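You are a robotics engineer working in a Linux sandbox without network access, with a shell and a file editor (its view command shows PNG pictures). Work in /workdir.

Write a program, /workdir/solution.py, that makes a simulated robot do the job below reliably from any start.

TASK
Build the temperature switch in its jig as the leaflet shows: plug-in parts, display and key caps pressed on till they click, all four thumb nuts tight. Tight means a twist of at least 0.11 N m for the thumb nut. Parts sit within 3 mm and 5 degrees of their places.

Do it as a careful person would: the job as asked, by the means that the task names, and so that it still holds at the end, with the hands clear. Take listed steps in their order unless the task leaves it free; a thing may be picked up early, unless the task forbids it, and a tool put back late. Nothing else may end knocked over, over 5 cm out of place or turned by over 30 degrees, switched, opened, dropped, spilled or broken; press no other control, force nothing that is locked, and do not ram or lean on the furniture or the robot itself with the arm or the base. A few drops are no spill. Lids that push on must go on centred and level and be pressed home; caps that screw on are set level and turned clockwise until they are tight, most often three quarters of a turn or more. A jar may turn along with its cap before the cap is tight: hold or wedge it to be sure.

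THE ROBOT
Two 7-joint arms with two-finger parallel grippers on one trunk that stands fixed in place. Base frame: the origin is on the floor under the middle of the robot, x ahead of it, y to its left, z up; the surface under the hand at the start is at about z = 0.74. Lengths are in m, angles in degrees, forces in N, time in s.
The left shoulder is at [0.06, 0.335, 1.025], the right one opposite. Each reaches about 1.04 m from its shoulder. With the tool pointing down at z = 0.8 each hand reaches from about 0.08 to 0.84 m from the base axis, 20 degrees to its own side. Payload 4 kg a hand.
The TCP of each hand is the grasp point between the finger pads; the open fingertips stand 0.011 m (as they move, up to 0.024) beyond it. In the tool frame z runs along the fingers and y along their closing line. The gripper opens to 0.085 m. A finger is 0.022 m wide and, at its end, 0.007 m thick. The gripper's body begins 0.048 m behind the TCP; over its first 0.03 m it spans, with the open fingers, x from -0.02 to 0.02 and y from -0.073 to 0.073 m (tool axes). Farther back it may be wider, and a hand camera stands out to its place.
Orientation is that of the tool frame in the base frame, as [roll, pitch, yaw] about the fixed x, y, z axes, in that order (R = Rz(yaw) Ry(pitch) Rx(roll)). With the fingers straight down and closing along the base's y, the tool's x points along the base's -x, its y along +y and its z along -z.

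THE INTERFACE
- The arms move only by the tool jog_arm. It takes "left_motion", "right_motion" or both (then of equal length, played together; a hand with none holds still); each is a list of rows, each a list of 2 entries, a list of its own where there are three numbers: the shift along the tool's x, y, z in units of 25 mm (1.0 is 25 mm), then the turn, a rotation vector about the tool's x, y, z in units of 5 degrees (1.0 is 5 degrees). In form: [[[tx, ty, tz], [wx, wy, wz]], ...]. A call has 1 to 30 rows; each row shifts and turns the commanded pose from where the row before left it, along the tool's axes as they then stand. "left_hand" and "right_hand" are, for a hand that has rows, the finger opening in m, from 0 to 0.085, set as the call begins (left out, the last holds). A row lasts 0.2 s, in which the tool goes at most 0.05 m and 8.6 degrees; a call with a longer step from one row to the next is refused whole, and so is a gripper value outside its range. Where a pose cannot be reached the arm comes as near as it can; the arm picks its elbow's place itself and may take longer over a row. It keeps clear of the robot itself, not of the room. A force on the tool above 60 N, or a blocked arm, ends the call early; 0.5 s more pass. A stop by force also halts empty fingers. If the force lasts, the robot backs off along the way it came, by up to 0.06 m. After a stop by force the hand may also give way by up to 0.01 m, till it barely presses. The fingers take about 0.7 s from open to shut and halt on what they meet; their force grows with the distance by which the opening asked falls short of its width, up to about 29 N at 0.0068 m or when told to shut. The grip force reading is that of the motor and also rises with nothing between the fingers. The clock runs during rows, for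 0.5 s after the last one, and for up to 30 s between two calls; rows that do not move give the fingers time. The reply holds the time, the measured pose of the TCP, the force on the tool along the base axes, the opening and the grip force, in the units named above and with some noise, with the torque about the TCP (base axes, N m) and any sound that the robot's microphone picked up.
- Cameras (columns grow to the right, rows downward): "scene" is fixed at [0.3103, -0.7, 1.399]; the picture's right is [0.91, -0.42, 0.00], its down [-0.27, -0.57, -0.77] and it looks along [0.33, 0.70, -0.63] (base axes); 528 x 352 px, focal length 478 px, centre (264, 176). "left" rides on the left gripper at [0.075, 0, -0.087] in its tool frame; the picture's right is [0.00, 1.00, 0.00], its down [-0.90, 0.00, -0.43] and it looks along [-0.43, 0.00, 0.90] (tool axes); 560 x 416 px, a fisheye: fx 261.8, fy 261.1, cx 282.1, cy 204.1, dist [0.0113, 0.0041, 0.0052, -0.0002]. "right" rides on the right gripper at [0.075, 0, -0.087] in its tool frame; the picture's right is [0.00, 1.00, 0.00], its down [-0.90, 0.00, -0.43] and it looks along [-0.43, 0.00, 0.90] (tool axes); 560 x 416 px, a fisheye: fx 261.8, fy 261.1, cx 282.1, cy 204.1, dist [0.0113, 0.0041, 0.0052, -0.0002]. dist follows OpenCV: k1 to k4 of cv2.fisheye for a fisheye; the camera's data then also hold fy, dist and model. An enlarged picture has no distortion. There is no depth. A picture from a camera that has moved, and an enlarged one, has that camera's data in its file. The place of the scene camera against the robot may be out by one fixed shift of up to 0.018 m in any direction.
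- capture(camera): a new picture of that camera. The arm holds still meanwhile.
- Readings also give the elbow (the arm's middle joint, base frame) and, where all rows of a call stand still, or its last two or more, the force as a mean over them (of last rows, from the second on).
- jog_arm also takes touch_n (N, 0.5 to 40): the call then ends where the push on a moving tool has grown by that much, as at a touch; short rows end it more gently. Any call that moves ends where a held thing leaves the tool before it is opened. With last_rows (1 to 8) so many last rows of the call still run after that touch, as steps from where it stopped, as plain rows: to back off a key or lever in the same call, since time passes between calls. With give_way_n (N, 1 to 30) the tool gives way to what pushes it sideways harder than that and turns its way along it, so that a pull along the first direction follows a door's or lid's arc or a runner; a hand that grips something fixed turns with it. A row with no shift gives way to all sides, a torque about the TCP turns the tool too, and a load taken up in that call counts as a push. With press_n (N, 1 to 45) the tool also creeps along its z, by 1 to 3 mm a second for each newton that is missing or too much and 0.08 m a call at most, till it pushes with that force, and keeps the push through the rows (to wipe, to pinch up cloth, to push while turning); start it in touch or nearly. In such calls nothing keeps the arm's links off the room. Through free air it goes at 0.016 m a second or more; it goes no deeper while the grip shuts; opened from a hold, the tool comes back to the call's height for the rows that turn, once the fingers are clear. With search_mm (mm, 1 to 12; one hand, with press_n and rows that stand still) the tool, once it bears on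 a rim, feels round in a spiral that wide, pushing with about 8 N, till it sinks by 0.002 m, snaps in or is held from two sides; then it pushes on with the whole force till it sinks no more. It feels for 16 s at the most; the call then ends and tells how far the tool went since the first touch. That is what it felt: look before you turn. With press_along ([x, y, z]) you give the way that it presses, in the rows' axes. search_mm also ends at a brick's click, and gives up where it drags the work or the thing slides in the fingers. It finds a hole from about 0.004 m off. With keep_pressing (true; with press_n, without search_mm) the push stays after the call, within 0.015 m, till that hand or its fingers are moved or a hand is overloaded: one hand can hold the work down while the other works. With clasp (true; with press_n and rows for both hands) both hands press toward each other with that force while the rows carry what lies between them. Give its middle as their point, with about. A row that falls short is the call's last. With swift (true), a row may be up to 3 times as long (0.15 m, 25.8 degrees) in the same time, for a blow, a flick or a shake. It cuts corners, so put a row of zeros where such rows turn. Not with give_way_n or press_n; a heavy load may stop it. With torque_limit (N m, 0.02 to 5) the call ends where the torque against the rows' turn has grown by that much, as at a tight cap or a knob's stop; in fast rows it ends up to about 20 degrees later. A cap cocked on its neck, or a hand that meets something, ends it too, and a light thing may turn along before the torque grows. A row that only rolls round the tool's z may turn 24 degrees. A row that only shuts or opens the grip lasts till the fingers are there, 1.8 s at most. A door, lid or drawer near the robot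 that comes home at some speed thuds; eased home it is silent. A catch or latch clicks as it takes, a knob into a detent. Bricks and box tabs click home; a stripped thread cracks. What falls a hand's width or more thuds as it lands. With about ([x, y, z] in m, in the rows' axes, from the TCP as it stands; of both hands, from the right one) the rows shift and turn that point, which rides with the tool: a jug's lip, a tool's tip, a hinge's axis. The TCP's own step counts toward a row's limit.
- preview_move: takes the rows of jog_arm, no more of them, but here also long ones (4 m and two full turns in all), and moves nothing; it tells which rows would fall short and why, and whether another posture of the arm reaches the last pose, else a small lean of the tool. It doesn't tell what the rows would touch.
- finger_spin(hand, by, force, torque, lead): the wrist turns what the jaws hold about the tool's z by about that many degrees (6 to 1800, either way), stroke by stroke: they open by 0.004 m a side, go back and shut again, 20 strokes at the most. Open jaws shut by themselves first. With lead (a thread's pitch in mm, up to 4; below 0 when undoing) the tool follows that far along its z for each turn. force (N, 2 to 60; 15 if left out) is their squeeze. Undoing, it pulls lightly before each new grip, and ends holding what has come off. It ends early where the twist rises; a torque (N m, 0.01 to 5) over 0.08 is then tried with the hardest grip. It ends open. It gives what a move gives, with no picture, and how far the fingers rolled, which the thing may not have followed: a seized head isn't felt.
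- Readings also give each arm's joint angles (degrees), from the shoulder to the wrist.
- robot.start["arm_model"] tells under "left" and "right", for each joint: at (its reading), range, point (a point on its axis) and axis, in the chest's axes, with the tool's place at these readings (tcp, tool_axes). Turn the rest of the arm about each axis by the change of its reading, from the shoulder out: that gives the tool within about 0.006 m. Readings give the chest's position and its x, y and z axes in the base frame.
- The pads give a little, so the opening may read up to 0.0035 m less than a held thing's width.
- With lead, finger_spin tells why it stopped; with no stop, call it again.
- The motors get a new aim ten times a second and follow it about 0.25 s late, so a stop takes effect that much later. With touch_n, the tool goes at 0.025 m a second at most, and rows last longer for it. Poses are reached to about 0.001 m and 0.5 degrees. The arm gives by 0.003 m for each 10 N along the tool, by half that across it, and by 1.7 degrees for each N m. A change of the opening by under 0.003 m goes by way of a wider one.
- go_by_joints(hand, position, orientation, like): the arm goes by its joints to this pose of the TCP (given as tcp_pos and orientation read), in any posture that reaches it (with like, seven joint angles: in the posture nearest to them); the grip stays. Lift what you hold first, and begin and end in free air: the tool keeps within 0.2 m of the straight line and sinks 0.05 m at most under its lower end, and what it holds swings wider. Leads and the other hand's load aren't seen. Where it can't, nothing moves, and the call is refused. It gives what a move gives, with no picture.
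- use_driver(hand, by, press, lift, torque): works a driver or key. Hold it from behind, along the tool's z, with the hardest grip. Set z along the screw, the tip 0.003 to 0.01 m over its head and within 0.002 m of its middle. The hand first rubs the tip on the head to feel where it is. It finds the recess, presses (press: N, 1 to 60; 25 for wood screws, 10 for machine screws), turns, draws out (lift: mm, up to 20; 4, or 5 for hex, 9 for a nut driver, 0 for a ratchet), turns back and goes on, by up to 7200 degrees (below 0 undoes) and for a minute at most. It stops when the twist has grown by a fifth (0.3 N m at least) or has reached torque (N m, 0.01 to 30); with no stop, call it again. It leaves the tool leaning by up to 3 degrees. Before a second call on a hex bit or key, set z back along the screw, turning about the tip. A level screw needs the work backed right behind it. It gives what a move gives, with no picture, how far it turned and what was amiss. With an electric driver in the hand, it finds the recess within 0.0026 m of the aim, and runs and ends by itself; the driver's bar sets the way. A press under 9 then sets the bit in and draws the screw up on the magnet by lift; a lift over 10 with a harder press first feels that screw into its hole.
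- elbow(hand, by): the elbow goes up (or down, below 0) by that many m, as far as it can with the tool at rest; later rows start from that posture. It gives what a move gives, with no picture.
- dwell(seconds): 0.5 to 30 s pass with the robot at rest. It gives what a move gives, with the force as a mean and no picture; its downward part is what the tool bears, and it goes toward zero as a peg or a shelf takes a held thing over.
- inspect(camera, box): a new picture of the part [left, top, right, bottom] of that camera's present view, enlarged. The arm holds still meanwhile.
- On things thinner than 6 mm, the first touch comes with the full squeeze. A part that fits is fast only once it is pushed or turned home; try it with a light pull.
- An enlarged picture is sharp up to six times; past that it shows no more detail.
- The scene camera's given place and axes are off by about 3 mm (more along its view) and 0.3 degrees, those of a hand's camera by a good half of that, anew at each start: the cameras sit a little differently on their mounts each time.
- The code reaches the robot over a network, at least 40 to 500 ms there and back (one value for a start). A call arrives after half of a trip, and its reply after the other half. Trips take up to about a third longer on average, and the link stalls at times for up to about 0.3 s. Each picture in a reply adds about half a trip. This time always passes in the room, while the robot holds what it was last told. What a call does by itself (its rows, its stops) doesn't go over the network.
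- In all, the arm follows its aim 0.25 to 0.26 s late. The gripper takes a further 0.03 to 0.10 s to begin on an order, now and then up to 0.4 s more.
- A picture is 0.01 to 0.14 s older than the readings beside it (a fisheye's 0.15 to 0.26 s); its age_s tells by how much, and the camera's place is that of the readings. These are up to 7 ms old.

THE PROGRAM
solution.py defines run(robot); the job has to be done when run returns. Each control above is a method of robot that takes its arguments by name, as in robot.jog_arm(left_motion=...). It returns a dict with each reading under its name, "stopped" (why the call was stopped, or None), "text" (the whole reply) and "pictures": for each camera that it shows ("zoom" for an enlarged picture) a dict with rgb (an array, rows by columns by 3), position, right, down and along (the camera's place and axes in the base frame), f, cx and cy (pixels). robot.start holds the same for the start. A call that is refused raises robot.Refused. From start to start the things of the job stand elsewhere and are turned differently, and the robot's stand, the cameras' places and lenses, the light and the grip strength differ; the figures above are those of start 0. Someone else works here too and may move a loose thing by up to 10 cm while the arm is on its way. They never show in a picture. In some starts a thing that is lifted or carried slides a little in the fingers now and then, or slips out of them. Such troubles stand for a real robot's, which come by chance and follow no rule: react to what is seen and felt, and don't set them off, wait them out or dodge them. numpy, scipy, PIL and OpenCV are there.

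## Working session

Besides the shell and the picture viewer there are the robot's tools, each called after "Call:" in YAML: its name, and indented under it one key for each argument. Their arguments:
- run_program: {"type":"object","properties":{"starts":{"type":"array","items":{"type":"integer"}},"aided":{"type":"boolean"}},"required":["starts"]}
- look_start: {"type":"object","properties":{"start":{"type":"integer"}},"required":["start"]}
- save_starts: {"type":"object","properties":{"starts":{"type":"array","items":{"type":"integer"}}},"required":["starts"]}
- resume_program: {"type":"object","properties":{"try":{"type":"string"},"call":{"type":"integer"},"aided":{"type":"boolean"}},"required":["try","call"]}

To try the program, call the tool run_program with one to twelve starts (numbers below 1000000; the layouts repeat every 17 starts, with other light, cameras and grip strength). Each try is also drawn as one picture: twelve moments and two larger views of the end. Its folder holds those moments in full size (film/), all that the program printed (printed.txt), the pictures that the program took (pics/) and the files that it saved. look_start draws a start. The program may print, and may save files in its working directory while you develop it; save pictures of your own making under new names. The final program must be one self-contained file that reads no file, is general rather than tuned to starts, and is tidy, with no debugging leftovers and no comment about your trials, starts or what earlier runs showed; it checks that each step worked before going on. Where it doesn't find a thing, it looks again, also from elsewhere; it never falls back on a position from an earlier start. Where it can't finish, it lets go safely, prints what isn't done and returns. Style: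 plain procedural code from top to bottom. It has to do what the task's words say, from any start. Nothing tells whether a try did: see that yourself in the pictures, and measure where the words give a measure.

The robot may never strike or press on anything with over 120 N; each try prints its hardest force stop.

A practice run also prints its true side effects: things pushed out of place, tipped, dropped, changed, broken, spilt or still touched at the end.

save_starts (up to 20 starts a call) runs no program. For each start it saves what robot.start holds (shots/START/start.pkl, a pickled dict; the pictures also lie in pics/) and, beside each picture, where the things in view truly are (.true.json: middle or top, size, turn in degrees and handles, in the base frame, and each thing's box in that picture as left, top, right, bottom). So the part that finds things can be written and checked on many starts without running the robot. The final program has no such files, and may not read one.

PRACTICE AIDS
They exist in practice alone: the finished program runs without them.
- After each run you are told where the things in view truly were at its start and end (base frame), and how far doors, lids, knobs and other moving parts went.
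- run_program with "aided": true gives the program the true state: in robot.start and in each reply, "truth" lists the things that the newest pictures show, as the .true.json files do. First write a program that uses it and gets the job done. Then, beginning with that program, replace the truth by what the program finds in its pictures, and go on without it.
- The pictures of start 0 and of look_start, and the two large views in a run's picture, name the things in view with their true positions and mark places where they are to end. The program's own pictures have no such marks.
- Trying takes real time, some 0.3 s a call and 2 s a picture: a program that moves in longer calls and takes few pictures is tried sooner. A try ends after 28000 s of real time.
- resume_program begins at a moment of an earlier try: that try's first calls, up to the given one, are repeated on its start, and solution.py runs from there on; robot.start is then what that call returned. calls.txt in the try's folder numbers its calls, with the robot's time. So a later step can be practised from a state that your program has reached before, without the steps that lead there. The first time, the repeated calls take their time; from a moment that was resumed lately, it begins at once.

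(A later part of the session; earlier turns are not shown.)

```bash
cd /workdir; cat src/c_*.py
```

```text
# ---------------------------------------------------------------- pictures

def stated_camera(picture):
    camera = shift(np.array(picture['position']) * 1000)
    camera[:3, :3] = Rotation.from_matrix(np.array([picture['right'], picture['down'], picture['along']]).T).as_matrix()
    return camera


def view_of(hand, picture):
    """The camera's place is reckoned from the tool's, so that what a hand sees and where it goes agree."""
    camera = placed((tool(hand) @ S.camera_on_tool[hand])[:3, 3], stated_camera(picture))
    tones = np.log(cv2.GaussianBlur(picture['rgb'].astype(np.float32), (0, 0), 0.9) + 12)
    return SimpleNamespace(hand=hand, camera=camera, f=picture['f'], centre=np.array([picture['cx'], picture['cy']]) - 0.5, tones=tones)


def look(hand, point, radius):
    """An enlarged picture of what lies within radius of the point."""
    ray = carry(inverse(tool(hand) @ S.camera_on_tool[hand]), point)
    middle = np.array([282, 204]) + 262 * np.radians(angle_between(Z, ray)) * unit(ray[:2])
    half = max(46, 262 * np.arctan(radius / np.linalg.norm(ray)))
    middle = np.clip(middle, 10, [550, 406])
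    box = np.clip([*(middle - half), *(middle + half)], 0, [560, 416, 560, 416])
    return view_of(hand, S.robot.inspect(camera=hand, box=[int(v) for v in box])['pictures']['zoom'])


def camera_of(view):
    return view.camera @ S.mount[view.hand]


def pixels(view, points, to_camera=None):
    seen = carry(inverse(camera_of(view)) if to_camera is None else to_camera, points)
    return view.centre + view.f * seen[..., :2] / np.maximum(seen[..., 2:], 1)


def sample(view, places):
    places = places.astype(np.float32)
    return cv2.remap(view.tones, places[..., 0], places[..., 1], cv2.INTER_LINEAR, borderMode=cv2.BORDER_REPLICATE)


def in_picture(view, places):
    return ((places > 3) & (places < np.array(view.tones.shape[1::-1]) - 4)).all(-1)


def from_above(view, corner, shape, cell):
    """The picture on a level grid that starts at corner (rows along x, columns along y), and where it has content."""
    rows, columns = np.indices(shape)
    places = pixels(view, corner + cell * np.stack([rows, columns, 0 * rows], -1))
    blur = 0.4 * cell * view.f / (camera_of(view)[2, 3] - corner[2])
    soft = SimpleNamespace(tones=cv2.GaussianBlur(view.tones, (0, 0), max(blur, 0.3)))
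    return sample(soft, places), in_picture(view, places)


def onto_level(view, points, z):
    """Where the camera's rays through the points meet the level z."""
    eye = camera_of(view)[:3, 3]
    return eye + (points - eye) * ((z - eye[2]) / (points[..., 2:] - eye[2]))


def colours(hand, tones, ground_light):
    """Masks of the colours that matter, with the camera's colour cast taken out."""
    red, blue = np.moveaxis(tones[..., ::2] - tones[..., 1:2] - S.cast[hand], -1, 0)
    light = tones.mean(-1) - ground_light
    grey = np.hypot(red, blue) < 0.11
    return {'blue': (blue - red > 0.28) & (blue > 0.11),
            'green': (red + blue < -0.14) & (red < -0.08),
            'red': (red > 0.27) & (blue > -0.45 * red),
            'orange': (red > 0.33) & (blue <= -0.45 * red) & (blue > -2.2 * red),
            'yellow': (blue < np.where(light > 0.25, -0.1, -0.38)) & (red > -0.08) & (blue <= -2.2 * red),
            'white': grey & (light > 0.14),
            'dark': (np.hypot(red, blue) < 0.17) & (light < -0.42),
            'dim': (np.hypot(red, blue) < 0.14) & (cv2.medianBlur(light.astype(np.float32), 5) < 0.02),
            'grey': grey,
            'pale': (np.hypot(red, blue) < 0.3) & (light > -1),
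            'wood': (red > 0.09) & (red < 0.36) & (abs(blue + 1.3 * red) < 0.11)}


# ---------------------------------------------------------------- fitting a shape to pictures

def outline(part, pose, view):
    """The edges that the camera can see: points and directions in the part's frame, and their lengths as seen."""
    point, direction, normal_a, normal_b, radius, length = np.split(part.edges, [3, 6, 9, 12, 13], axis=1)
    ray = unit(carry(inverse(pose), camera_of(view)[:3, 3]) - point)
    facing_a, facing_b = (ray * normal_a).sum(1), (ray * normal_b).sum(1)
    across, outward = np.cross(direction, ray), unit(normal_a + normal_b)
    smooth = ~outward.any(1)
    side = np.where((across * outward).sum(1) < 0, -1, 1)[:, None]
    outward = np.where((smooth | (facing_a * facing_b < 0))[:, None], side * unit(across), outward)
    seen = smooth | (np.maximum(facing_a, facing_b) > 0.15)
    return (point + radius * outward)[seen], direction[seen], (length[:, 0] * np.linalg.norm(across, axis=1))[seen]


def edge_maps(view, corner, count, cell):
    """How clearly an edge runs through each cell of a level grid, for eight directions."""
    tones, inside = from_above(view, corner, (count, count), cell)
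    along_x, along_y = np.gradient(tones, axis=(0, 1))
    slopes = [np.linalg.norm(np.cos(a) * along_y - np.sin(a) * along_x, axis=2) for a in np.arange(8) * np.pi / 8]
    maps = []
    for k, slope in enumerate(slopes):
        sharp = np.maximum(slope - np.maximum(slopes[k - 4], cv2.GaussianBlur(slope, (0, 0), 3)), 0) ** 2
        maps.append(np.where(inside, cv2.dilate(sharp / (sharp + 0.025 ** 2), np.ones((3, 3))) - 0.4, 0).astype(np.float32))
    return maps


def search(part, views, guesses, span):
    """Slides each guess up to span along x and y to where the pictures show its edges best. Best first."""
    cell = max(0.4, part.size.max() / 110)
    middle = np.mean([middle_of(part, pose) for pose in guesses], axis=0)
    steps, margin = int(span / cell), int((0.6 * np.linalg.norm(part.size) + 15) / cell)
    corner = middle - (steps + margin) * cell * (X + Y)
    maps = [edge_maps(view, corner, 2 * (steps + margin) + 1, cell) for view in views]
    results = []
    for pose in guesses:
        score = np.zeros((2 * steps + 1, 2 * steps + 1), np.float32)
        for view, edges in zip(views, maps):
            points, directions, lengths = outline(part, pose, view)
            start, end = (onto_level(view, carry(pose, p), middle[2]) for p in (points, points + 0.1 * directions))
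            kinds = np.round(np.arctan2(*(end - start).T[1::-1]) * 8 / np.pi).astype(int) % 8
            cells = np.clip(np.round((start - corner)[:, :2] / cell).astype(int) - steps, 0, 2 * margin)
            for kind, (i, j), length in zip(kinds.tolist(), cells.tolist(), lengths.tolist()):
                score += length * edges[kind][i:i + len(score), j:j + len(score)]
        best = np.array(np.unravel_index(np.argmax(score), score.shape))
        results.append((score.max(), shift((best - steps) * cell, 0) @ pose))
    return sorted(results, key=lambda result: -result[0])


def match_edges(part, pose, view, reach):
    """Looks across each edge of the model, up to reach, for the nearest clear edge in the picture."""
    points, directions, lengths = outline(part, pose, view)
    places = pixels(view, carry(pose, points))
    along = unit(pixels(view, carry(pose, points + 0.1 * directions)) - places)
    across = along[:, ::-1] * [-1, 1]
    scale = view.f / np.linalg.norm(camera_of(view)[:3, 3] - middle_of(part, pose))
    width = max(reach * scale, 1.5)
    offsets = np.arange(-round(2 * width) - 3, round(2 * width) + 4) / 2
    profile = sum(sample(view, (places + along * t)[:, None] + across[:, None] * offsets[:, None]) for t in (-2, 0, 2)) / 3
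    slope, offsets = np.linalg.norm(profile[:, 2:] - profile[:, :-2], axis=2), offsets[2:-2]
    before, here, after = slope[:, :-2], slope[:, 1:-1], slope[:, 2:]
    clear = here ** 2 / (here ** 2 + 0.02 ** 2) * ((here >= before) & (here > after))
    pick = np.arange(len(points)), np.argmax(clear * here ** 0.5 * np.exp(-(offsets / width) ** 2), axis=1)
    bend = np.minimum((before - 2 * here + after)[pick], -1e-6)
    offset = offsets[pick[1]] + np.clip(0.25 * (before - after)[pick] / bend, -0.25, 0.25)
    lengths = lengths * in_picture(view, places)
    return SimpleNamespace(points=points, found=places + across * offset[:, None], across=across, scale=scale,
                           lengths=lengths, clear=clear[pick], error=offset / scale)


def nudge(part, pose, change):
    """The pose shifted along the part's axes and turned about its middle."""
    return pose @ shift(Z * part.size[2] / 2 + change[:3]) @ turn(change[3:6]) @ shift(-Z * part.size[2] / 2)


FREE, LEVEL, FLAT = (9, 9, 9, 20, 20, 20), (9, 9, 9, 0, 0, 20), (9, 9, 0, 0, 0, 20)


def fit(part, views, pose, freedom=FREE, reaches=(1.5, 0.8, 0.4, 0.3), calibrate=False):
    """The pose that lays the model's edges on those of the pictures. With calibrate, corrects the cameras' mounts too."""
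    hands = list(SIDE) if calibrate else []
    spread = np.hstack([freedom] + [(3, 3, 3, 0.4, 0.4, 0.4)] * len(hands))

    def apply(x):
        change = (x * spread).reshape(-1, 6)
        return nudge(part, start, change[0]), {**S.mount, **{h: shift(c[:3]) @ turn(c[3:]) for h, c in zip(hands, change[1:])}}

    def misfit(x):
        trial, mounts = apply(x)
        errors = [((pixels(v, m.points, inverse(v.camera @ mounts[v.hand]) @ trial) - m.found) * m.across).sum(1) / m.scale
                  for v, m in zip(views, matches)]
        return np.concatenate(errors)

    start, x = pose, np.zeros(len(spread))
    for reach in reaches:
        matches = [match_edges(part, pose, view, reach) for view in views]
        trust = np.concatenate([m.clear * np.minimum(m.lengths, 2) for m in matches])
        slopes = np.array([misfit(x + 1e-3 * step) - misfit(x - 1e-3 * step) for step in np.eye(len(x))]).T / 2e-3
        for _ in range(4):
            errors = misfit(x)
            weighted = slopes.T * trust / (1 + (errors / (0.3 * reach)) ** 2) / 0.3 ** 2
            x = x - np.linalg.solve(weighted @ slopes + np.eye(len(x)), weighted @ errors + x)
        pose, S.mount = apply(x)
    return pose


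def agreement(part, views, pose):
    """Length of the model's edges that the pictures show, and length of all that should be seen."""
    matches = [match_edges(part, pose, view, 0.4) for view in views]
    return (sum(m.lengths @ (m.clear * np.exp(-(m.error / max(0.3, 1.2 / m.scale)) ** 2)) for m in matches),
            sum(m.lengths.sum() for m in matches) + 1e-6)


def share_seen(part, views, pose):
    return np.divide(*agreement(part, views, pose))


def has_colours(part, views, pose):
    """The largest share of the part's spots that show their colour in one picture."""
    shares = []
    for view in views:
        tones = sample(view, pixels(view, carry(pose, [point for point, _ in part.spots]))[None])[0]
        masks = colours(view.hand, tones, np.percentile(view.tones[::8, ::8].mean(2), 65))
        hidden = part.large and carry(inverse(pose), camera_of(view)[:3, 3])[2] < part.size[2]
        shares.append(np.mean([masks[part.colour if hidden else colour][i] for i, (_, colour) in enumerate(part.spots)]))
    return max(shares)


def legibility(part, views, pose):
    """Over zero where the pictures show the lettering on the part's top the right way round, under zero where they should but don't."""
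    if not part.lettering:
        return 0
    strokes = [np.round(10 * np.array(stroke) + [62, 30]).astype(np.int32) for stroke in part.lettering]
    pattern = cv2.GaussianBlur(cv2.polylines(np.zeros((61, 125), np.float32), strokes, False, 1, 6), (0, 0), 2)
    top = np.stack(np.meshgrid(np.arange(-70, 71) / 10, np.arange(-40, 41) / 10, part.size[2]), -1)[:, :, 0]
    return max([cv2.matchTemplate(sample(view, pixels(view, carry(pose, top))).mean(2), pattern, cv2.TM_CCOEFF_NORMED).max() - 0.5
                for view in views if unit(carry(inverse(pose), camera_of(view)[:3, 3]))[2] > 0.25], default=0)


def resting_poses(part, place, levels, lying):
    """The ways in which the part may rest at this place: upright, or else on any other face."""
    faces = [0 * X]
    if lying:
        faces = [X * 90, X * 180] if part.round else [X * 90, X * -90, Y * 90, Y * -90, X * 180]
    poses = []
    for face, level in product(faces, levels):
        height = abs(turn(face)[2, :3]) @ part.size / 2
        yaws = [0] if part.round and face[0] != 90 else np.arange(0, 360, 6 if part.size.max() < 30 else 4)
        poses += [shift(place[:2], level + height) @ turn(Z * yaw) @ turn(face) @ shift(-Z * part.size[2] / 2) for yaw in yaws]
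    return poses


def best_fit(part, views, guesses, span, freedom=FREE):
    """Refines the best few guesses, each also turned end for end. Gives merit, share of edges seen and pose."""
    tried, results = [], []
    for _, pose in search(part, views, guesses, span):
        if len(tried) < 5 and all(abs(pose - other)[:3, :3].max() > 0.3 or abs(pose - other).max() > 3 for other in tried):
            tried.append(pose)
            pose = fit(part, views, pose, freedom, np.array([5, 3.5, 2, 1, 0.8]) * max(0.4, part.size.max() / 150))
            may_be_upturned = freedom == FREE and (not part.large or tilt_of(pose) > 30)
            for flip in [0 * Z] + ([] if part.round else [Z * 180]) + ([X * 180, Y * 180] if may_be_upturned else []):
                twin = fit(part, views, nudge(part, pose, np.hstack([0 * Z, flip])), freedom, (0.4, 0.3))
                shown, expected = agreement(part, views, twin)
                if has_colours(part, views, twin) >= 0.5:
                    results.append((shown - 0.4 * expected + 80 * legibility(part, views, twin), shown / expected, twin))
    return max(results, key=lambda result: result[0], default=(-np.inf, 0, guesses[0]))
```

```bash
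cd /workdir; cat src/d_*.py src/e_*.py
```

```text
# ---------------------------------------------------------------- survey of the table

MAP_CORNER, MAP_SHAPE, UNSEEN = np.array([300., -580.]), (700, 1160), 55
MAT_THICKNESS, BASE_OVER_MAT = 11, 6
BLOB_COLOURS = ('blue', 'green', 'red', 'orange', 'yellow', 'white', 'dark', 'wood')


def disc(radius):
    return cv2.getStructuringElement(cv2.MORPH_ELLIPSE, (2 * radius + 1, 2 * radius + 1))


def opened(mask, radius):
    return cv2.morphologyEx(mask.astype(np.uint8), cv2.MORPH_OPEN, disc(radius))


def painted(heights, points, value):
    """Raises the map to value within the convex outline of the points."""
    hull = cv2.convexHull(np.round((points[:, :2] - MAP_CORNER)[:, ::-1] * 16).astype(np.int32))
    return np.maximum(heights, cv2.fillConvexPoly(np.zeros_like(heights), hull, float(value), shift=4))


def map_at(grid, points):
    cells = np.clip(np.round(points[..., :2] - MAP_CORNER).astype(int), 0, np.array(MAP_SHAPE) - 1)
    return grid[cells[..., 0], cells[..., 1]]


def overview(offset=(0, 0)):
    """Eight pictures that cover the table between them."""
    views = []
    for hand in sorted(SIDE, key=lambda h: h != S.working):
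        take_turn(hand)
        for y in (70 + offset[1], 300 + offset[1]):
            travel(hand, pointing_down([650 + offset[0], SIDE[hand] * (y + 75), 1010], 90 * SIDE[hand]), width=85, rest=3)
            views += [look(hand, [x, SIDE[hand] * (y + 40), S.mat], 158) for x in (540, 765)]
    return views


def chart(views):
    """Finds the mat, the tall things beside it and the patches of colour that may be parts."""
    flats = [from_above(view, np.array([*MAP_CORNER, S.mat]), MAP_SHAPE, 1) for view in views]
    for hand in SIDE:
        tones = np.vstack([flat[inside][::7] for view, (flat, inside) in zip(views, flats) if view.hand == hand])
        chroma = tones[:, ::2] - tones[:, 1:2]
        S.cast[hand] = np.median(chroma[abs(chroma[:, 0] - chroma[:, 1]) < 0.2], axis=0)
    seen = np.any([inside for _, inside in flats], axis=0)
    plain, wood = seen.copy(), np.zeros_like(seen)
    for view, (flat, inside) in zip(views, flats):
        masks = colours(view.hand, flat, 0)
        smooth = np.hypot(*np.gradient(flat.mean(2))) < 0.035
        plain &= ~inside | masks['grey'] & smooth
        wood |= inside & masks['wood']
    _, labels, stats, _ = cv2.connectedComponentsWithStats(opened(plain, 3))
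    plain = labels == 1 + np.argmax(stats[1:, cv2.CC_STAT_AREA])
    centre, size, angle = cv2.minAreaRect(np.argwhere(plain).astype(np.float32))
    rim = cv2.boxPoints((centre, np.array(size) + 7, angle)) + MAP_CORNER
    S.on_mat = painted(np.zeros(MAP_SHAPE, np.float32), rim, 1) > 0
    S.blobs, pale = [], np.zeros_like(seen)
    for view, (flat, inside) in zip(views, flats):
        known = (plain & inside).astype(np.float32)
        light = flat.mean(2)
        weight, total = (cv2.blur(cv2.blur(image, (45, 45)), (45, 45)) for image in (known, known * light))
        usual = (known * light).sum() / max(known.sum(), 1)
        masks = colours(view.hand, flat, (total + 0.02 * usual) / (weight + 0.02))
        ground = inside & (masks['wood'] | S.on_mat & masks['grey'] & ~masks['dark'])
        masks['wood'] = masks['wood'] & (cv2.erode(S.on_mat.astype(np.uint8), disc(7)) > 0)
        pale |= inside & ~masks['dark']
        S.blobs += [blob for colour in BLOB_COLOURS for blob in blobs_in(view, masks[colour] & inside, ground, inside, colour)]
        shining = opened(sharply_outlined(flat) & masks['dim'], 4) & inside
        S.blobs += [blob for blob in blobs_in(view, shining, ground, inside, 'dark') if likeness(MODELS['buzzer'], blob) > 0.68]
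    S.blobs.sort(key=lambda blob: blob.slant)
    S.blobs = [blob for i, blob in enumerate(S.blobs) if not any(
        other.colour == blob.colour and other.view is not blob.view and other.area > 0.5 * blob.area
        and np.linalg.norm(other.place - blob.place) < 3 + 0.7 * other.area ** 0.5 for other in S.blobs[:i])]
    walls = tall_things(seen & ~wood & ~S.on_mat & pale)
    S.wall_distance = cv2.distanceTransform(1 - walls, cv2.DIST_L2, 5) - cv2.distanceTransform(walls, cv2.DIST_L2, 5)
    S.chart_is_new = True


def tall_things(mask):
    """The large areas of the mask, with their holes and bays filled."""
    walls = np.zeros(MAP_SHAPE, np.uint8)
    for contour in cv2.findContours(opened(mask, 6), cv2.RETR_EXTERNAL, cv2.CHAIN_APPROX_SIMPLE)[0]:
        area, hull = cv2.contourArea(contour), cv2.convexHull(contour)
        if area > 4000:
            cv2.fillPoly(walls, [hull if cv2.contourArea(hull) < 1.5 * area else contour], 1)
    return cv2.morphologyEx(walls, cv2.MORPH_CLOSE, disc(20))


def sharply_outlined(flat):
    """All but the large smooth areas. Unlike shadows, things have a sharp outline."""
    smooth = np.linalg.norm(np.gradient(flat, axis=(0, 1)), axis=(0, 3)) < 0.075
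    _, labels, stats, _ = cv2.connectedComponentsWithStats(smooth.astype(np.uint8), connectivity=4)
    return ~smooth | (stats[labels, cv2.CC_STAT_AREA] < 400)


def blobs_in(view, mask, ground, inside, colour):
    """Patches of the mask that have mat or table round most of them."""
    mask = opened(cv2.morphologyEx(mask.astype(np.uint8), cv2.MORPH_CLOSE, disc(1)), 1)
    blobs = []
    for contour in cv2.findContours(mask, cv2.RETR_EXTERNAL, cv2.CHAIN_APPROX_NONE)[0]:
        hull = cv2.convexHull(contour)[:, 0, ::-1].astype(float)
        area, middle = cv2.contourArea(cv2.convexHull(contour)) + len(contour) / 2, contour[:, 0, ::-1].mean(0)
        edge = contour[:, 0, ::-1] + 0.0
        around = [edge + unit(edge - middle) * distance + MAP_CORNER for distance in (4, 8, 12)]
        grounded = max(map_at(ground, band).sum() / max(map_at(inside, band).sum(), 0.5 * len(band)) for band in around)
        if not {'dark': 100, 'wood': 4}.get(colour, 10) < area < 18000 or grounded < (0.55 if area < 2000 else 0.35):
            continue
        height = S.mat + {'white': 20, 'wood': 3}.get(colour, 9)
        points = onto_level(view, np.column_stack([hull + MAP_CORNER, np.full(len(hull), S.mat)]), height)
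        place = onto_level(view, np.array([*(middle + MAP_CORNER), S.mat]), height)
        slant = angle_between(Z, camera_of(view)[:3, 3] - place) + 90 * (not map_at(inside, around[0]).all())
        blobs.append(SimpleNamespace(colour=colour, place=place, points=points, area=area, slant=slant, view=view))
    return blobs


def likeness(part, blob):
    """The share of the edges of the upright part that the patch's picture shows."""
    if part.large or blob.view is None:
        return 0.7
    return best_fit(part, [blob.view], resting_poses(part, blob.place, [map_at(ground_heights(), blob.place)], False), 7, FLAT)[1]


def encloses(points, point, margin):
    """Whether the point lies within the outline of the points, as seen from above."""
    return cv2.pointPolygonTest(cv2.convexHull(points[:, :2].astype(np.float32)), point[:2].tolist(), True) > -margin


def covers(part, pose, point, margin):
    return encloses(carry(pose, corners_of(part)), point, margin)


def on_jig(point, margin=0):
    return S.jig is not None and covers(MODELS['jig'], S.jig, point, margin)


def forget(part, pose):
    """Strikes the patches that belong to this part from the chart."""
    S.blobs = [blob for blob in S.blobs
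               if blob.area > 4 * part.area or not covers(part, pose, blob.place, 2 if blob.colour == 'wood' else 5)]


def remember(part, pose):
    points = carry(pose, corners_of(part))
    S.blobs.append(SimpleNamespace(colour=part.colour, place=middle_of(part, pose), points=points, area=part.area, view=None))


def ground_heights():
    return np.where(S.on_mat, S.mat, S.mat - MAT_THICKNESS).astype(np.float32)


def obstacle_heights():
    """The height of whatever stands on each square mm."""
    heights = ground_heights() + 3.5 * np.clip(-S.wall_distance, 0, 80)
    heights[:, :UNSEEN] = heights[:, -UNSEEN:] = S.mat + 120
    for blob in S.blobs:
        if not on_jig(blob.place):
            tall = 8 if blob.colour == 'wood' else 50 if blob.colour == 'dark' and blob.area > 2000 else 21
            heights = painted(heights, blob.points, S.mat + tall)
    heights = painted(heights, carry(S.jig, corners_of(MODELS['jig'])), S.jig[2, 3])
    for points in S.left_behind:
        heights = painted(heights, points, points[:, 2].max())
    for x, y in STUDS:
        heights = painted(heights, carry(S.hosts['studs'], [(x + 2 * i, y + 2 * j, 0) for i, j in SQUARE]), S.jig[2, 3] + STUD_TOP)
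    for part, pose in S.built:
        points = carry(pose, corners_of(part))
        heights = painted(heights, points, points[:, 2].max())
    return heights


# ---------------------------------------------------------------- finding the parts

FIRST_LOOKS, OTHER_LOOKS = ((-10, -70), (85, 35)), ((-45, 80), (95, -85))


def nearer_hand(place):
    return min(SIDE, key=lambda hand: np.linalg.norm(place - shoulder(hand)) - 50 * (hand == S.working))


def close_views(hand, place, radius, wishes=FIRST_LOOKS):
    """Close pictures of a place from different sides. A wish tells how far the place lies ahead of the camera and beside it."""
    take_turn(hand)
    side, views, last = SIDE[hand], [], np.array([1e3, 1e3])
    offsets = np.array(list(product(range(-60, 200, 10), range(-130, 200, 10))))
    poses = np.array([pointing_down([place[0] - beside, place[1] + side * (75 - ahead), S.mat + 112], 90 * side) for ahead, beside in offsets])
    barred = ~reachable(hand, poses) | (map_at(S.wall_distance, poses[:, :3, 3]) < 86)
    for wish in wishes:
        cost = (np.linalg.norm(offsets - wish, axis=1) + 2 * np.maximum(0, offsets[:, 0] - 100)
                + 3 * np.maximum(0, 110 - np.linalg.norm(offsets - last, axis=1)) + 1e3 * barred)
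        last = offsets[np.argmin(cost)]
        travel(hand, poses[np.argmin(cost)], width=85, rest=4)
        views.append(look(hand, place, radius))
    return views


def levelled(part, views, pose):
    """A part that stands nearly upright on a known level stands exactly so."""
    if part.reversible and tilt_of(pose) > 90:
        pose = nudge(part, pose, np.array([0, 0, 0, 180, 0, 0]))
    if tilt_of(pose) > (2 if part.large else 6):
        return pose
    pose = fit(part, views, placed(pose[:3, 3], turn(swing(pose[:3, 2], Z)) @ pose), LEVEL, (0.8, 0.4, 0.3))
    for level in (S.mat, S.mat - MAT_THICKNESS):
        if abs(pose[2, 3] - level) < 2:
            pose = fit(part, views, shift(Z * (level - pose[2, 3])) @ pose, FLAT, (0.8, 0.4, 0.3))
    return pose


def askew(part, pose):
    """Poses round this one, for a part that leans on something."""
    angles = np.array([0, -1, 1, -2, 2]) * (5 if part.large else 13)
    middle = middle_of(part, pose)
    return [shift(middle + Z * rise) @ turn([a, b, c]) @ shift(-middle) @ pose
            for a, b, c, rise in product(angles, angles, angles[:3] / 2, (0, -4, 4))]


def tumbled(part, views, place, levels):
    """Poses of a large part that is rolled and pitched in any way. Its long edges tell its heading even so."""
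    ranked = [pose for _, pose in search(part, views, resting_poses(part, place, levels[::2], False), 30)]
    headings = ranked[0], next(pose for pose in ranked if abs(pose[:3, 0] @ ranked[0][:3, 0]) < 0.98)
    attitudes = [placed(0 * Z, heading) @ turn(Y * pitch) @ turn(X * roll)
                 for heading, pitch, roll in product(headings, range(-42, 43, 6), range(0, 360, 10))]
    return [shift(place[:2], level + extent(part, attitude[2, :3]) / 2) @ attitude @ shift(-Z * part.size[2] / 2)
            for attitude, level in product(attitudes, levels[::2])]


def identify(names, views, place, levels):
    """The part and pose that explain the pictures best, with the share of its edges that they show."""
    results = []
    for name in names:
        part = MODELS[name]
        for lying in (False, True):
            if not (lying and part.large):
                guesses = resting_poses(part, place, np.add.outer(levels, part.raised).ravel(), lying)
            elif name != 'jig' and max(result[1] for result in results) < 0.62:
                guesses = tumbled(part, views, place, levels)
            else:
                continue
            best = best_fit(part, views, guesses, 30 if part.large else 14)
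            for _ in range(2):
                if 0.3 < best[1] < 0.62:
                    best = max(best, best_fit(part, views, askew(part, best[2]), 8), key=lambda result: result[0])
            results.append((best[0] + 4 * (tilt_of(best[2]) < 10), best[1], name, best[2]))
    return max(results, key=lambda result: result[0])[1:]


def is_built(part, pose):
    return any(np.linalg.norm(middle_of(other, place) - middle_of(part, pose)) < 6 for other, place in S.built if other.large == part.large)


def examine(name, place):
    """Looks closely at a place. Gives the pose and pictures of a loose part of this kind that lies there, or None."""
    part, hand = MODELS[name], nearer_hand(place)
    levels = np.unique(map_at(ground_heights(), place + (35 if part.large else 18) * np.array([X, -X, Y, -Y])))
    levels = np.linspace(levels[0], levels[-1], 2 * len(levels) - 1)
    if on_jig(place, 5):
        levels, place = np.arange(S.mat, S.jig[2, 3] + STUD_TOP + 2, 3), np.array([*place[:2], min(place[2], S.jig[2, 3] + STUD_TOP)])
    else:
        place = np.array([*place[:2], min(place[2], S.mat + 20)])
    radius = part.size.max() / 2 + 22
    rivals = [other for other, rival in MODELS.items() if rival.colour == part.colour and rival.large == part.large]
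    views = close_views(hand, place, radius)
    share, found, pose = identify(rivals, views, place, levels)
    if share > 0.3 and (share < 0.6 or found == name and 30 < tilt_of(pose) < 150):
        views += close_views(hand, place, radius, OTHER_LOOKS)
        share, found, pose = identify(rivals, views, place, levels)
    needed = 0.47 if not on_jig(pose[:3, 3]) else 0.5 if part.large else 0.56
    if found != name or share < needed or is_built(part, pose):
        return None
    return SimpleNamespace(name=name, pose=levelled(part, views, pose), views=views)


def candidates(name, near, any_colour):
    part = MODELS[name]
    least, most = (0.45, 2) if part.large else (0.12, 4)
    blobs = [blob for blob in S.blobs if least < blob.area / part.area < most and (blob.colour == part.colour or any_colour)
             and not on_jig(blob.place, -4) and map_at(S.wall_distance, blob.place) > part.size[1] / 2 - 15]

    def doubt(blob):
        printed = any(other.area > 8 * blob.area + 4000 and encloses(other.points, blob.place, 3) for other in S.blobs)
        return (max(abs(np.log(blob.area / part.area)), 0.3) + (blob.colour != part.colour) + printed
                - 2 * min(likeness(part, blob), 0.7) + np.linalg.norm(blob.place - near) / 3000)

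    return sorted(blobs, key=doubt)


def change_on_assembly():
    """The place on the assembly that looks most changed since it was last checked, if any does."""
    corner, level = S.jig[:3, 3] - [85, 85, 0], Z * (max([pose[2, 3] for _, pose in S.built] + [S.jig[2, 3]]) - S.jig[2, 3] + 6)
    changes = []
    for before, now in zip(S.assembly_views, close_views(S.assembly_views[0].hand, S.jig[:3, 3] + 20 * Z, 80)):
        (old, old_inside), (new, new_inside) = (from_above(view, corner + level, (170, 170), 1) for view in (before, now))
        change = new - old - np.median(new - old, axis=(0, 1))
        changes.append(cv2.GaussianBlur(np.minimum(np.linalg.norm(change, axis=2), 0.5) * old_inside * new_inside, (0, 0), 4))
    change = np.sqrt(changes[0] * changes[1])
    _, labels = cv2.connectedComponents((change >= 0.6 * change.max()).astype(np.uint8))
    return corner + level + [*np.argwhere(labels == labels.flat[np.argmax(change)]).mean(0), 0] if change.max() > 0.1 else None


def find(name, near, hint=None):
    """Where a loose part of this kind lies. Tries the hint, then the chart, then charts the table again from other places."""
    for again, offset in enumerate(((0, 0), (0, 0), (-50, 60), (40, -50), (-40, -25), (45, 35))):
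        if again:
            chart(overview(offset))
        elif hint is not None:
            thing = examine(name, hint)
            if thing:
                return thing
            continue
        for blob in candidates(name, near, again > 2)[:8 if S.chart_is_new else 2]:
            thing = examine(name, blob.place)
            if thing:
                return thing
        place = change_on_assembly() if again and S.assembly_views else None
        thing = None if place is None else examine(name, place)
        if thing:
            return thing
    return None


def feel_height(hand, point):
    """Touches a level surface with the shut fingers, which tells its height better than the pictures do."""
    goal = pointing_down(point + Z * tip_length(0), 90 * SIDE[hand])
    travel(hand, shift(Z * 7) @ goal, width=0, rest=2)
    move(hand, shift(-Z * 7) @ goal, step=1, touch_n=3)
    return tool(hand)[2, 3] - tip_length(0)


def set_up():
    """Charts the table, finds the jig and uses it to correct the places of both hands' cameras."""
    table = overview()
    chart(table)
    jig = find('jig', np.array([600, 0, S.mat]))
    if jig is None:
        return False
    views, place = list(jig.views), jig.pose[:3, 3] + 15 * Z
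    for hand in sorted(SIDE, key=lambda h: h != S.working):
        side = SIDE[hand]
        if hand != views[0].hand:
            views += close_views(hand, place, 85)
        for yaw, lean, seen_at in ((140, 12, (40, -40 * side, 105)), (180, -27, (70, 0, 130)), (255, 0, (65, 0, 100))):
            pose = shift(place) @ turn(X * lean * side) @ pointing_down(0 * Z, yaw * side) @ shift(-np.array(seen_at))
            travel(hand, drawn_in(hand, pose), rest=4)
            views.append(look(hand, place, 85))
    upright = placed(jig.pose[:3, 3], turn(swing(jig.pose[:3, 2], Z)) @ jig.pose)
    upright[2, 3] = feel_height(S.working, upright[:3, 3])
    S.jig = S.hosts['studs'] = fit(MODELS['jig'], views, upright, FLAT, (5, 4, 3, 2, 1.2, 0.8, 0.5, 0.4, 0.3), calibrate=True)
    S.mat = S.jig[2, 3] - BASE_OVER_MAT
    chart(table)
    S.assembly_views = close_views(S.working, S.jig[:3, 3] + 20 * Z, 80)
    return True
```

```bash
cd /workdir; cat dev/build.py dev/hook.py dev/t21.py dev/big.sh dev/show.sh dev/ends.sh dev/lib.py
```

```text
"""build.py [final | STOP [RUN STEP]]"""
import sys,glob
core=''.join(open(f).read() for f in sorted(glob.glob('/workdir/src/*.py')))
a=sys.argv[1:]; F='fetch' in a; D=[int(v) for x in a if x.startswith('drop=') for v in x[5:].split(',')]; B=sum(int(x[4:]) for x in a if x.startswith('big=')); a=[x for x in a if x!='fetch' and not x.startswith(('drop=','big='))]
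if a and a[0]=='final': out=core
else:
    out=core+f"\n_STOP={int(a[0]) if a else 99}; _N0=0; _DROP={D}; _BIG={B}; _FETCH={F}; _RESUME={(a[1],int(a[2])) if len(a)>2 else None}\n"+open('/workdir/dev/hook.py').read()
open('/workdir/solution.py','w').write(out); compile(out,'solution.py','exec'); print(len(core.splitlines()),'lines')


# ======== dev hook
import pickle as _pk, sys as _sys, traceback as _tb, time as _time
np.set_printoptions(precision=2, suppress=True, linewidth=220)
_LOG = open('log.txt', 'w', buffering=1); _CALLS = []
def _say(*a): print(*a, file=_LOG)
def _pp(T):
    if T is None: return 'None'
    return f"{T[:3,3].round(2)} tilt {angle_between(Z,T[:3,2]):.1f} yaw {np.degrees(np.arctan2(T[1,0],T[0,0])):.1f}"
def _tp(T):
    l, y = lean_and_yaw(T); return f"{T[:3,3].round(2)} lean {l[:2].round(1)} yaw {y:.1f}"
class _Proxy:
    def __init__(self, r): self.r = r; self.start = r.start; self.Refused = r.Refused; self.n = _N0; self.truth = []
    def __getattr__(self, name):
        def f(**k):
            rep = getattr(self.r, name)(**k); self.n += 1
            keep = {a: b for a, b in rep.items() if a not in ('pictures', 'text') and (a != 'truth' or name == 'inspect')}
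            if name == 'inspect': keep['pic'] = {a: b for a, b in rep['pictures']['zoom'].items() if a != 'rgb'}; self.truth = rep.get('truth', [])
            _CALLS.append((self.n, name, k, keep))
            if name != 'inspect':
                h = k.get('hand') or ('left' if 'left_motion' in k else 'right'); rows = len(k.get(h + '_motion', []))
                opt = {a: (round(b * 1000, 1) if a.endswith('_hand') else b) for a, b in k.items() if not a.endswith('motion') and a != 'hand'}
                T = shift(np.array(rep[h + '_tcp_pos']) * 1000); T[:3, :3] = Rotation.from_euler('xyz', rep[h + '_orientation'], degrees=True).as_matrix()
                extra = {a: b for a, b in rep.items() if not a.startswith(('left', 'right', 'chest', 'stopped')) and a not in ('text', 't', 'pictures', 'truth', 'stopped', 'arm_model')}
                _say(f"    #{self.n} t{rep['t']:.0f} {h[0]} r{rows} {opt or ''} {_tp(T)} F{rep[h+'_ft_force']} w{rep[h+'_opening']*1000:.1f} j{rep[h+'_joint angles'][5:]}", extra or '', (rep['stopped'] or '').replace('the force on the tool changed by as much as was asked', 'TOUCH').split('; the commanded')[0])
            else: _say(f"    #{self.n} look")
            return rep
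        return f
def _wrap(name, show):
    g = globals()[name]
    def f(*a, **k):
        t = _time.process_time(); r = g(*a, **k)
        try: _say(f"  {name} [{_time.process_time()-t:.1f}s]", show(r, *a, **k))
        except Exception as e: _say('show failed', name, repr(e))
        return r
    globals()[name] = f
def _true(P):
    T = [t for t in S.robot.truth if np.linalg.norm(np.array(t['centre']) * 1000 - P) < 14]
    return ' TRUE ' + str([(t['name'], (np.array(t['centre']) * 1000 - P).round(1).tolist(), t['yaw'], t.get('tilt')) for t in T]) if T else ''
_wrap('identify', lambda r, names, views, place, levels: f"{names} {len(views)}v at {place} -> {r[1]} {r[0]:.2f} {_pp(r[2])}")
_wrap('examine', lambda r, name, *a: f"{name} -> " + (f"{r.name} {_pp(r.pose)}" + _true(middle_of(MODELS[r.name], r.pose)) if r else 'NONE'))
_wrap('choose_grasp', lambda r, *a: f"{r.hand} cost {r.cost:.1f} {'direct' if r.rest is None else 'FETCH up ' + str(r.rest[2,:3])} gap {r.gap:.0f} w {r.width:.1f} {_tp(r.pose @ inverse(r.reach))}" if r else 'NONE')
_wrap('choose_spot', lambda r, *a: f"{_tp(r[0])} rise {r[1]:.1f}")
_wrap('pick_up', lambda r, *a: f"{r} share {_AG[-1]} " + (_pp(S.held.pose) if S.held else ''))
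_wrap('measure_in_hand', lambda r, h: f"{r} {_pp(S.held.pose)} agree {_AG[-1]}" + _true(middle_of(S.held.part, tool(h) @ S.held.pose)))
_wrap('insert', lambda r, h, st, place: f"{r} clicked {S.clicked} err {((tool(h) @ S.held.pose)[:3,3] - place[:3,3])}")
_wrap('tighten', lambda r, *a: r)
_wrap('chart', lambda r, v: ' '.join(sorted(f"{b.colour[:3]}{b.area:.0f}({b.place[0]:.0f},{b.place[1]:.0f})" for b in S.blobs if b.colour != 'wood')))
_wrap('check_assembly', lambda r, h, st: f"{st.name} {r} share {max(_AG[-6:])} " + _true(middle_of(MODELS[st.name], place_of(st))) + ' | ' + ' | '.join(f'{k} {(inverse(S.jig) @ v)[:2,3]}' for k, v in S.hosts.items()))
_wrap('set_up', lambda r: f"{_pp(S.jig)} " + str({h: np.hstack([m[:3, 3], rotation_of(m)]).round(2).tolist() for h, m in S.mount.items()}))
_AG = []; _ag = agreement
def agreement(*a):
    r = _ag(*a); _AG.append(round(float(r[0] / r[1]), 2)); return r
_do = do_step
_SEEN = []; _cands = candidates
def candidates(*a): return [b for b in _cands(*a) if all(np.linalg.norm(b.place[:2] - p[:2]) > 13 for p in _SEEN)]
def _only_fetch(step):
    part, hint, failed = MODELS[step.name], None, []
    place = S.jig @ {'studs': np.eye(4), 'power board': LEAFLET[0].offset, 'display board': LEAFLET[9].offset, 'cover': np.eye(4)}[step.host] @ step.offset
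    for _ in range(6):
        thing = find(step.name, place[:3, 3], hint)
        if thing is None: break
        hint = middle_of(part, thing.pose); grasp = choose_grasp(part, thing.pose, place, failed)
        if grasp is None or grasp.rest is None: _SEEN.append(hint); return True
        if not pick_up(thing, grasp):
            failed.append(grasp.pose @ inverse(grasp.reach))
            back_off(grasp.hand) if S.held is None else let_go(grasp.hand, 6)
        else: hint = set_down(grasp.hand, grasp.rest, place)
    _say('END gave up False'); return True
def do_step(step):
    i = [k for k, s in enumerate(LEAFLET) if s is step][0]
    _say(f"STEP {i} {step.name} call {S.robot.n} t {S.reply['t']}")
    names = {id(m): n for n, m in MODELS.items()}
    state = {k: v for k, v in vars(S).items() if k not in ('robot', 'reply')}; state['built'] = [(names[id(p)], T) for p, T in S.built]
    state['blobs'] = [SimpleNamespace(**{**vars(b), 'view': None}) for b in S.blobs]
    state['assembly_views'] = [SimpleNamespace(**{**vars(v), 'tones': v.tones.astype(np.float16)}) for v in S.assembly_views]; state['wall_distance'] = S.wall_distance.astype(np.float16)
    import gzip
    _pk.dump((S.robot.n, state), gzip.open(f'state{i}.pkl.gz', 'wb', 1))
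    if i >= _STOP: return False
    r = (_only_fetch if _FETCH else _do)(step); _say(f"END {i} {step.name} {r}"); return r
_run = run
if _FETCH: tighten = lambda *a: True; place_of = lambda s: None
def run(robot):
    robot = _Proxy(robot)
    try:
        if _RESUME:
            import gzip
            n, state = _pk.load(gzip.open(f'/workdir/runs/{_RESUME[0]}/state{_RESUME[1]}.pkl.gz')); vars(S).update(state)
            S.built = [(MODELS[a], T) for a, T in S.built]; S.wall_distance = S.wall_distance.astype(np.float32)
            for v in S.assembly_views: v.tones = v.tones.astype(np.float32)
            S.robot = robot; robot.n = n + 1; S.reply = robot.r.dwell(seconds=0.5)
            for step in LEAFLET[_RESUME[1]:]:
                if not do_step(step): print('failed', step.name); break
            park(S.working)
        else: _run(robot)
    except Exception:
        _say(_tb.format_exc()); print('EXC', _tb.format_exc().splitlines()[-1])
    _pk.dump(_CALLS, open('calls.pkl', 'wb'))
if _DROP:
    _ins = insert; _dropped = set(); _rng = []
    def insert(hand, step, place):
        if not _rng: _rng.extend([np.random.default_rng(int(S.robot.start['pictures']['scene']['rgb'].sum()))]); _rng.append(_rng[0].choice(_DROP))
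        i = [k for k, s in enumerate(LEAFLET) if s is step][0]
        if i in _dropped or i < _rng[1]: return _ins(hand, step, place)
        _dropped.add(i); off = _rng[0].uniform(-1, 1, 2) * 18
        T = shift(off, 0) @ place @ inverse(S.held.pose)
        travel(hand, above(T, hang_of(T)), rest=0); w = opening(hand)
        if holding(hand): jog(hand, [STILL] * 2, w + 7); jog(hand, [STILL] * 2, 0)
        _say(f"  DROP {step.name} {off} first {_rng[1]}"); return False

if _BIG:
    _ins2 = insert; _count = {}; _rng2 = []
    def insert(hand, step, place):
        if not _rng2: _rng2.append(np.random.default_rng(int(_time.time() * 1000) % 1000000))
        _count[step.name] = _count.get(step.name, 0) + 1
        if not MODELS[step.name].large or _count[step.name] > _BIG: return _ins2(hand, step, place)
        g = _rng2[0]; here = (tool(hand) @ S.held.pose)[:2, 3] - place[:2, 3]
        off = here * g.uniform(0, 1) if np.linalg.norm(here) > 50 and g.random() < 0.6 else g.uniform(-1, 1, 2) * g.choice([8, 20, 40])
        T = shift(off, 0) @ place @ inverse(S.held.pose)
        travel(hand, above(T, hang_of(T)), rest=0); w = opening(hand)
        if holding(hand): jog(hand, [STILL] * 2, w + 7); jog(hand, [STILL] * 2, 0)
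        _say(f"  DROP {step.name} {off}"); return False
exec(open('/workdir/dev/lib.py').read())
def P(p,tilt,yaw,ax=X): return shift(p)@turn(Z*yaw)@turn(ax*tilt)
def tp(T):
    l,y=lean_and_yaw(T); return f"{T[:3,3].round(1)} lean {l[:2].round(1)} yaw {y:.1f}"
for name,step,pn,pose in (('027_start44',9,'display board',P([635.28,-9.7,757.86],15.6,-72.5)),('027_start44',9,'display board',P([635.28,-9.7,757.86],-15.6,-72.5)),('027_start44',9,'display board',P([531.9,-97.2,759.66],179.3,89.1)),('027_start44',9,'display board',P([506.9,-97.2,759.66],179.3,89.1)),('027_start44',9,'display board',P([694.39,-323.35,759.83],179.6,119.5)),('027_start44',9,'display board',P([623.58,-114.19,774.33],65,-90.6)),('027_start44',9,'display board',P([623.58,-114.19,774.33],-65,-90.6)),('024_start46',15,'cover',P([588.92,55.13,773.16],14.2,-89.6,Y)),('024_start46',15,'cover',P([588.92,55.13,773.16],-14.2,-89.6,Y)),
   ('024_start4',15,'cover',P([404.68,-39.17,769.58],89.9,93.6)),('024_start4',15,'cover',P([444.68,-39.17,769.58],-89.9,93.6)),('024_start4',15,'cover',P([430,-39.17,781],180,93.6)),
   ('024_start10',0,'power board',P([590.67,-79.87,776.74],131.7,90)),('024_start10',0,'power board',P([590.67,-79.87,776.74],-131.7,90)),
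   ('024_start10',0,'power board',P([590.67,-79.87,776.74],48,90)),('024_start10',0,'power board',P([590.67,-79.87,776.74],-48,90)),
   ('024_start13',9,'display board',P([644.9,32.16,753.97],6.6,-88.7)),('024_start13',9,'display board',P([644.9,32.16,753.97],-6.6,-88.7)),('024_start49',9,'display board',P([421.2,59.2,739.9],0,-88.7))):
    R=Run(name); R.state(step); part=MODELS[pn]; st=LEAFLET[step]; t=time.time()
    g=choose_grasp(part,pose,place_of(st),[])
    print(name,pn,pp(pose),'->',None if g is None else f"{g.hand} {g.cost:.0f} w{g.width:.1f} gap{g.gap:.0f} {tp(g.pose@inverse(g.reach))} rest {None if g.rest is None else g.rest[2,:3]}",f'{time.time()-t:.1f}s')
    if g is not None and g.rest is not None:
        S.held=SimpleNamespace(part=part,pose=g.held,width=g.width); forget(part,pose); T,rise=choose_spot(g.hand,g.rest,place_of(st)); print('      spot',tp(T),round(rise,1),strain(g.hand,T[None]))
#!/bin/bash
for d in /workdir/runs/$1_*; do echo "== $(basename $d)"; grep -E '^(END|Trace)|Error|^  (DROP|examine|choose_grasp|pick_up.*False|measure_in_hand.*False|insert|chart)|left the tool|force on the tool (was|rose|above)|blocked' $d/log.txt | sed -E "s/ \[[0-9.]+s\]//; s/ TRUE \[\('[a-z ]*', / T /; s/^  chart.*/  chart/; s/examine [a-z ]* -> [a-z ]*/ex /; s/choose_grasp/g/; s/ +/ /g" | cut -c1-${W:-105}; done
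#!/bin/bash
# show.sh RUN [from-step [to-step]] : full log of steps; without steps only the summary lines
f=$(ls -d /workdir/runs/$1/ /workdir/runs/$1*/ 2>/dev/null | awk "{print length, \$0}" | sort -n | cut -d" " -f2 | head -1)log.txt
if [ -z "$2" ]; then grep -E '^(STEP|END.*False|Trace)|^  (set_up|examine.*NONE|choose_grasp.*(FETCH|NONE)|pick_up.*False|measure_in_hand.*False|insert.*\] False|tighten|check_assembly.* False|chart)|Error' $f | cut -c1-${W:-130} | awk '/^STEP/{printf "%s[%s %s c%s t%d]", (p?" ":""), $2, $3, $(NF-2), $NF; p=1; next} {if(p)print ""; p=0; print} END{print ""}'
else awk -v a=$2 -v b=${3:-$2} '/^STEP/{on=($2>=a&&$2<=b)} on' $f | grep -v ' look$' | sed -E "s/\{'stopped in[^}]*touch[^}]*\}//; s/'stopped in row [^}]*(\}|'heard)/\1/; s/ j\[[^]]*\]//" | cut -c1-${W:-200}; fi
#!/bin/bash
# ends.sh RUN : last close picture(s) of each start of a run -> /tmp/a.png
fs=""; for d in /workdir/runs/$1_*; do fs="$fs $(ls $d/pics/*_zoom.png | sort -V | tail -${2:-1})"; done
python3 /workdir/dev/mont.py 4 ${3:-400} $fs
import sys,glob,pickle,json,os,time
sys.path.insert(0,'/workdir/dev')
exec(''.join(open(f).read() for f in sorted(glob.glob('/workdir/src/*.py'))))
from mont import mont
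np.set_printoptions(precision=2,suppress=True,linewidth=200)
def reset():
    S.camera_on_tool={h:shift(75,0,-87)@turn(Y*-25.5)@turn(Z*90) for h in SIDE}; S.mount={h:np.eye(4) for h in SIDE}; S.cast={h:np.zeros(2) for h in SIDE}
reset()
def old_view(h,p):
    T=stated_camera(p)@inverse(S.camera_on_tool[h]); S.reply={h+'_tcp_pos':T[:3,3]/1000,h+'_orientation':Rotation.from_matrix(T[:3,:3]).as_euler('xyz',degrees=True)}
    return view_of(h,p)
def load(run):
    D=pickle.load(open(glob.glob(f'/workdir/runs/{run}*/data.pkl')[0],'rb'))
    for d in D:
        d['hand']=d.get('hand',d.get('h')); d['v']=old_view(d['hand'],d['pic']); d['v'].rgb=d['pic']['rgb']
    return D
def rgb_of(v): return v.rgb if hasattr(v,'rgb') else np.clip(np.exp(v.tones)-12,0,255).astype(np.uint8)
def draw(v,items,s=1.0,crop=None):
    im=cv2.resize(np.ascontiguousarray(rgb_of(v)[...,::-1]),None,fx=s,fy=s,interpolation=cv2.INTER_CUBIC)
    for part,pose in items:
        m=match_edges(part,pose,v,0.4); uv=pixels(v,carry(pose,m.points)); q=m.clear*np.exp(-(m.error/max(.3,1.2/m.scale))**2)
        for (u,w),g in zip(uv,q): cv2.circle(im,(int(round((u+.5)*s-.5)),int(round((w+.5)*s-.5))),1,(255,255,0) if g>.4 else (255,0,255),-1)
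    if crop:
        part,pose=items[0]; c=(pixels(v,middle_of(part,pose))*s).astype(int); im=cv2.getRectSubPix(im,(crop,crop),(float(c[0]),float(c[1])))
    return im
def face(v,pose,origin,ex,ey,half,px=0.05,grid=1):
    xs=np.arange(-half[0],half[0],px); ys=np.arange(half[1],-half[1],-px); A,B=np.meshgrid(xs,ys)
    uv=pixels(v,carry(pose,np.array(origin)+A[...,None]*ex+B[...,None]*ey)).astype(np.float32)
    im=cv2.remap(rgb_of(v),uv[...,0],uv[...,1],cv2.INTER_CUBIC)[...,::-1].copy()
    for k in np.arange(-80,81,grid):
        u=int(round((k+half[0])/px)); w=int(round((half[1]-k)/px)); L=14 if k%(5*grid)==0 else 6
        cv2.line(im,(u,0),(u,L),(0,255,255),1); cv2.line(im,(0,w),(L,w),(0,255,255),1)
        if k%(5*grid)==0: cv2.putText(im,str(k),(u-6,28),0,0.4,(0,255,255)); cv2.putText(im,str(k),(16,w+4),0,0.4,(0,255,255))
    return im
def pp(T): 
    return f"{T[:3,3].round(2)} tilt {angle_between(Z,T[:3,2]):.1f} yaw {np.degrees(np.arctan2(T[1,0],T[0,0])):.1f}"
def pm(): return {h:np.hstack([m[:3,3],rotation_of(m)]).round(2).tolist() for h,m in S.mount.items()}
def pic(run,n,hand='left'):
    f=glob.glob(f'/workdir/runs/{run}*/pics/{n:03d}_zoom.json')[0]; j=json.load(open(f)); j['rgb']=cv2.imread(f[:-4]+'png')[...,::-1].copy()
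    v=old_view(hand,j); v.rgb=j['rgb']; return v
import gzip
class Run:
    """Pictures and states of a run made with the hook."""
    def __init__(self,name):
        self.dir=min(glob.glob(f'/workdir/runs/{name}*'),key=len)
        self.calls=pickle.load(open(self.dir+'/calls.pkl','rb')) if os.path.exists(self.dir+'/calls.pkl') else []
        files=sorted(glob.glob(self.dir+'/pics/*_zoom.png'),key=lambda f:int(os.path.basename(f).split('_')[0])); ins=[c for c in self.calls if c[1]=='inspect']
        self.pics={c[0]:(f,c) for f,c in zip(files[len(files)-len(ins):],ins)}
    def view(self,n):
        self.reply(n); f,c=self.pics[n]; j=dict(c[3]['pic']); j['rgb']=cv2.imread(f)[...,::-1].copy(); v=view_of(c[2]['camera'],j); v.rgb=j['rgb']; v.truth=c[3].get('truth',[]); return v
    def views(self,a,b): return [self.view(n) for n in self.pics if a<=n<=b]
    def reply(self,n): S.reply=[c[3] for c in self.calls if c[0]<=n and c[1]!='inspect'][-1]
    def state(self,i):
        n,state=pickle.load(gzip.open(f'{self.dir}/state{i}.pkl.gz')); vars(S).update(state)
        S.built=[(MODELS[a],T) for a,T in S.built]; S.wall_distance=S.wall_distance.astype(np.float32)
        for v in S.assembly_views: v.tones=v.tones.astype(np.float32)
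```

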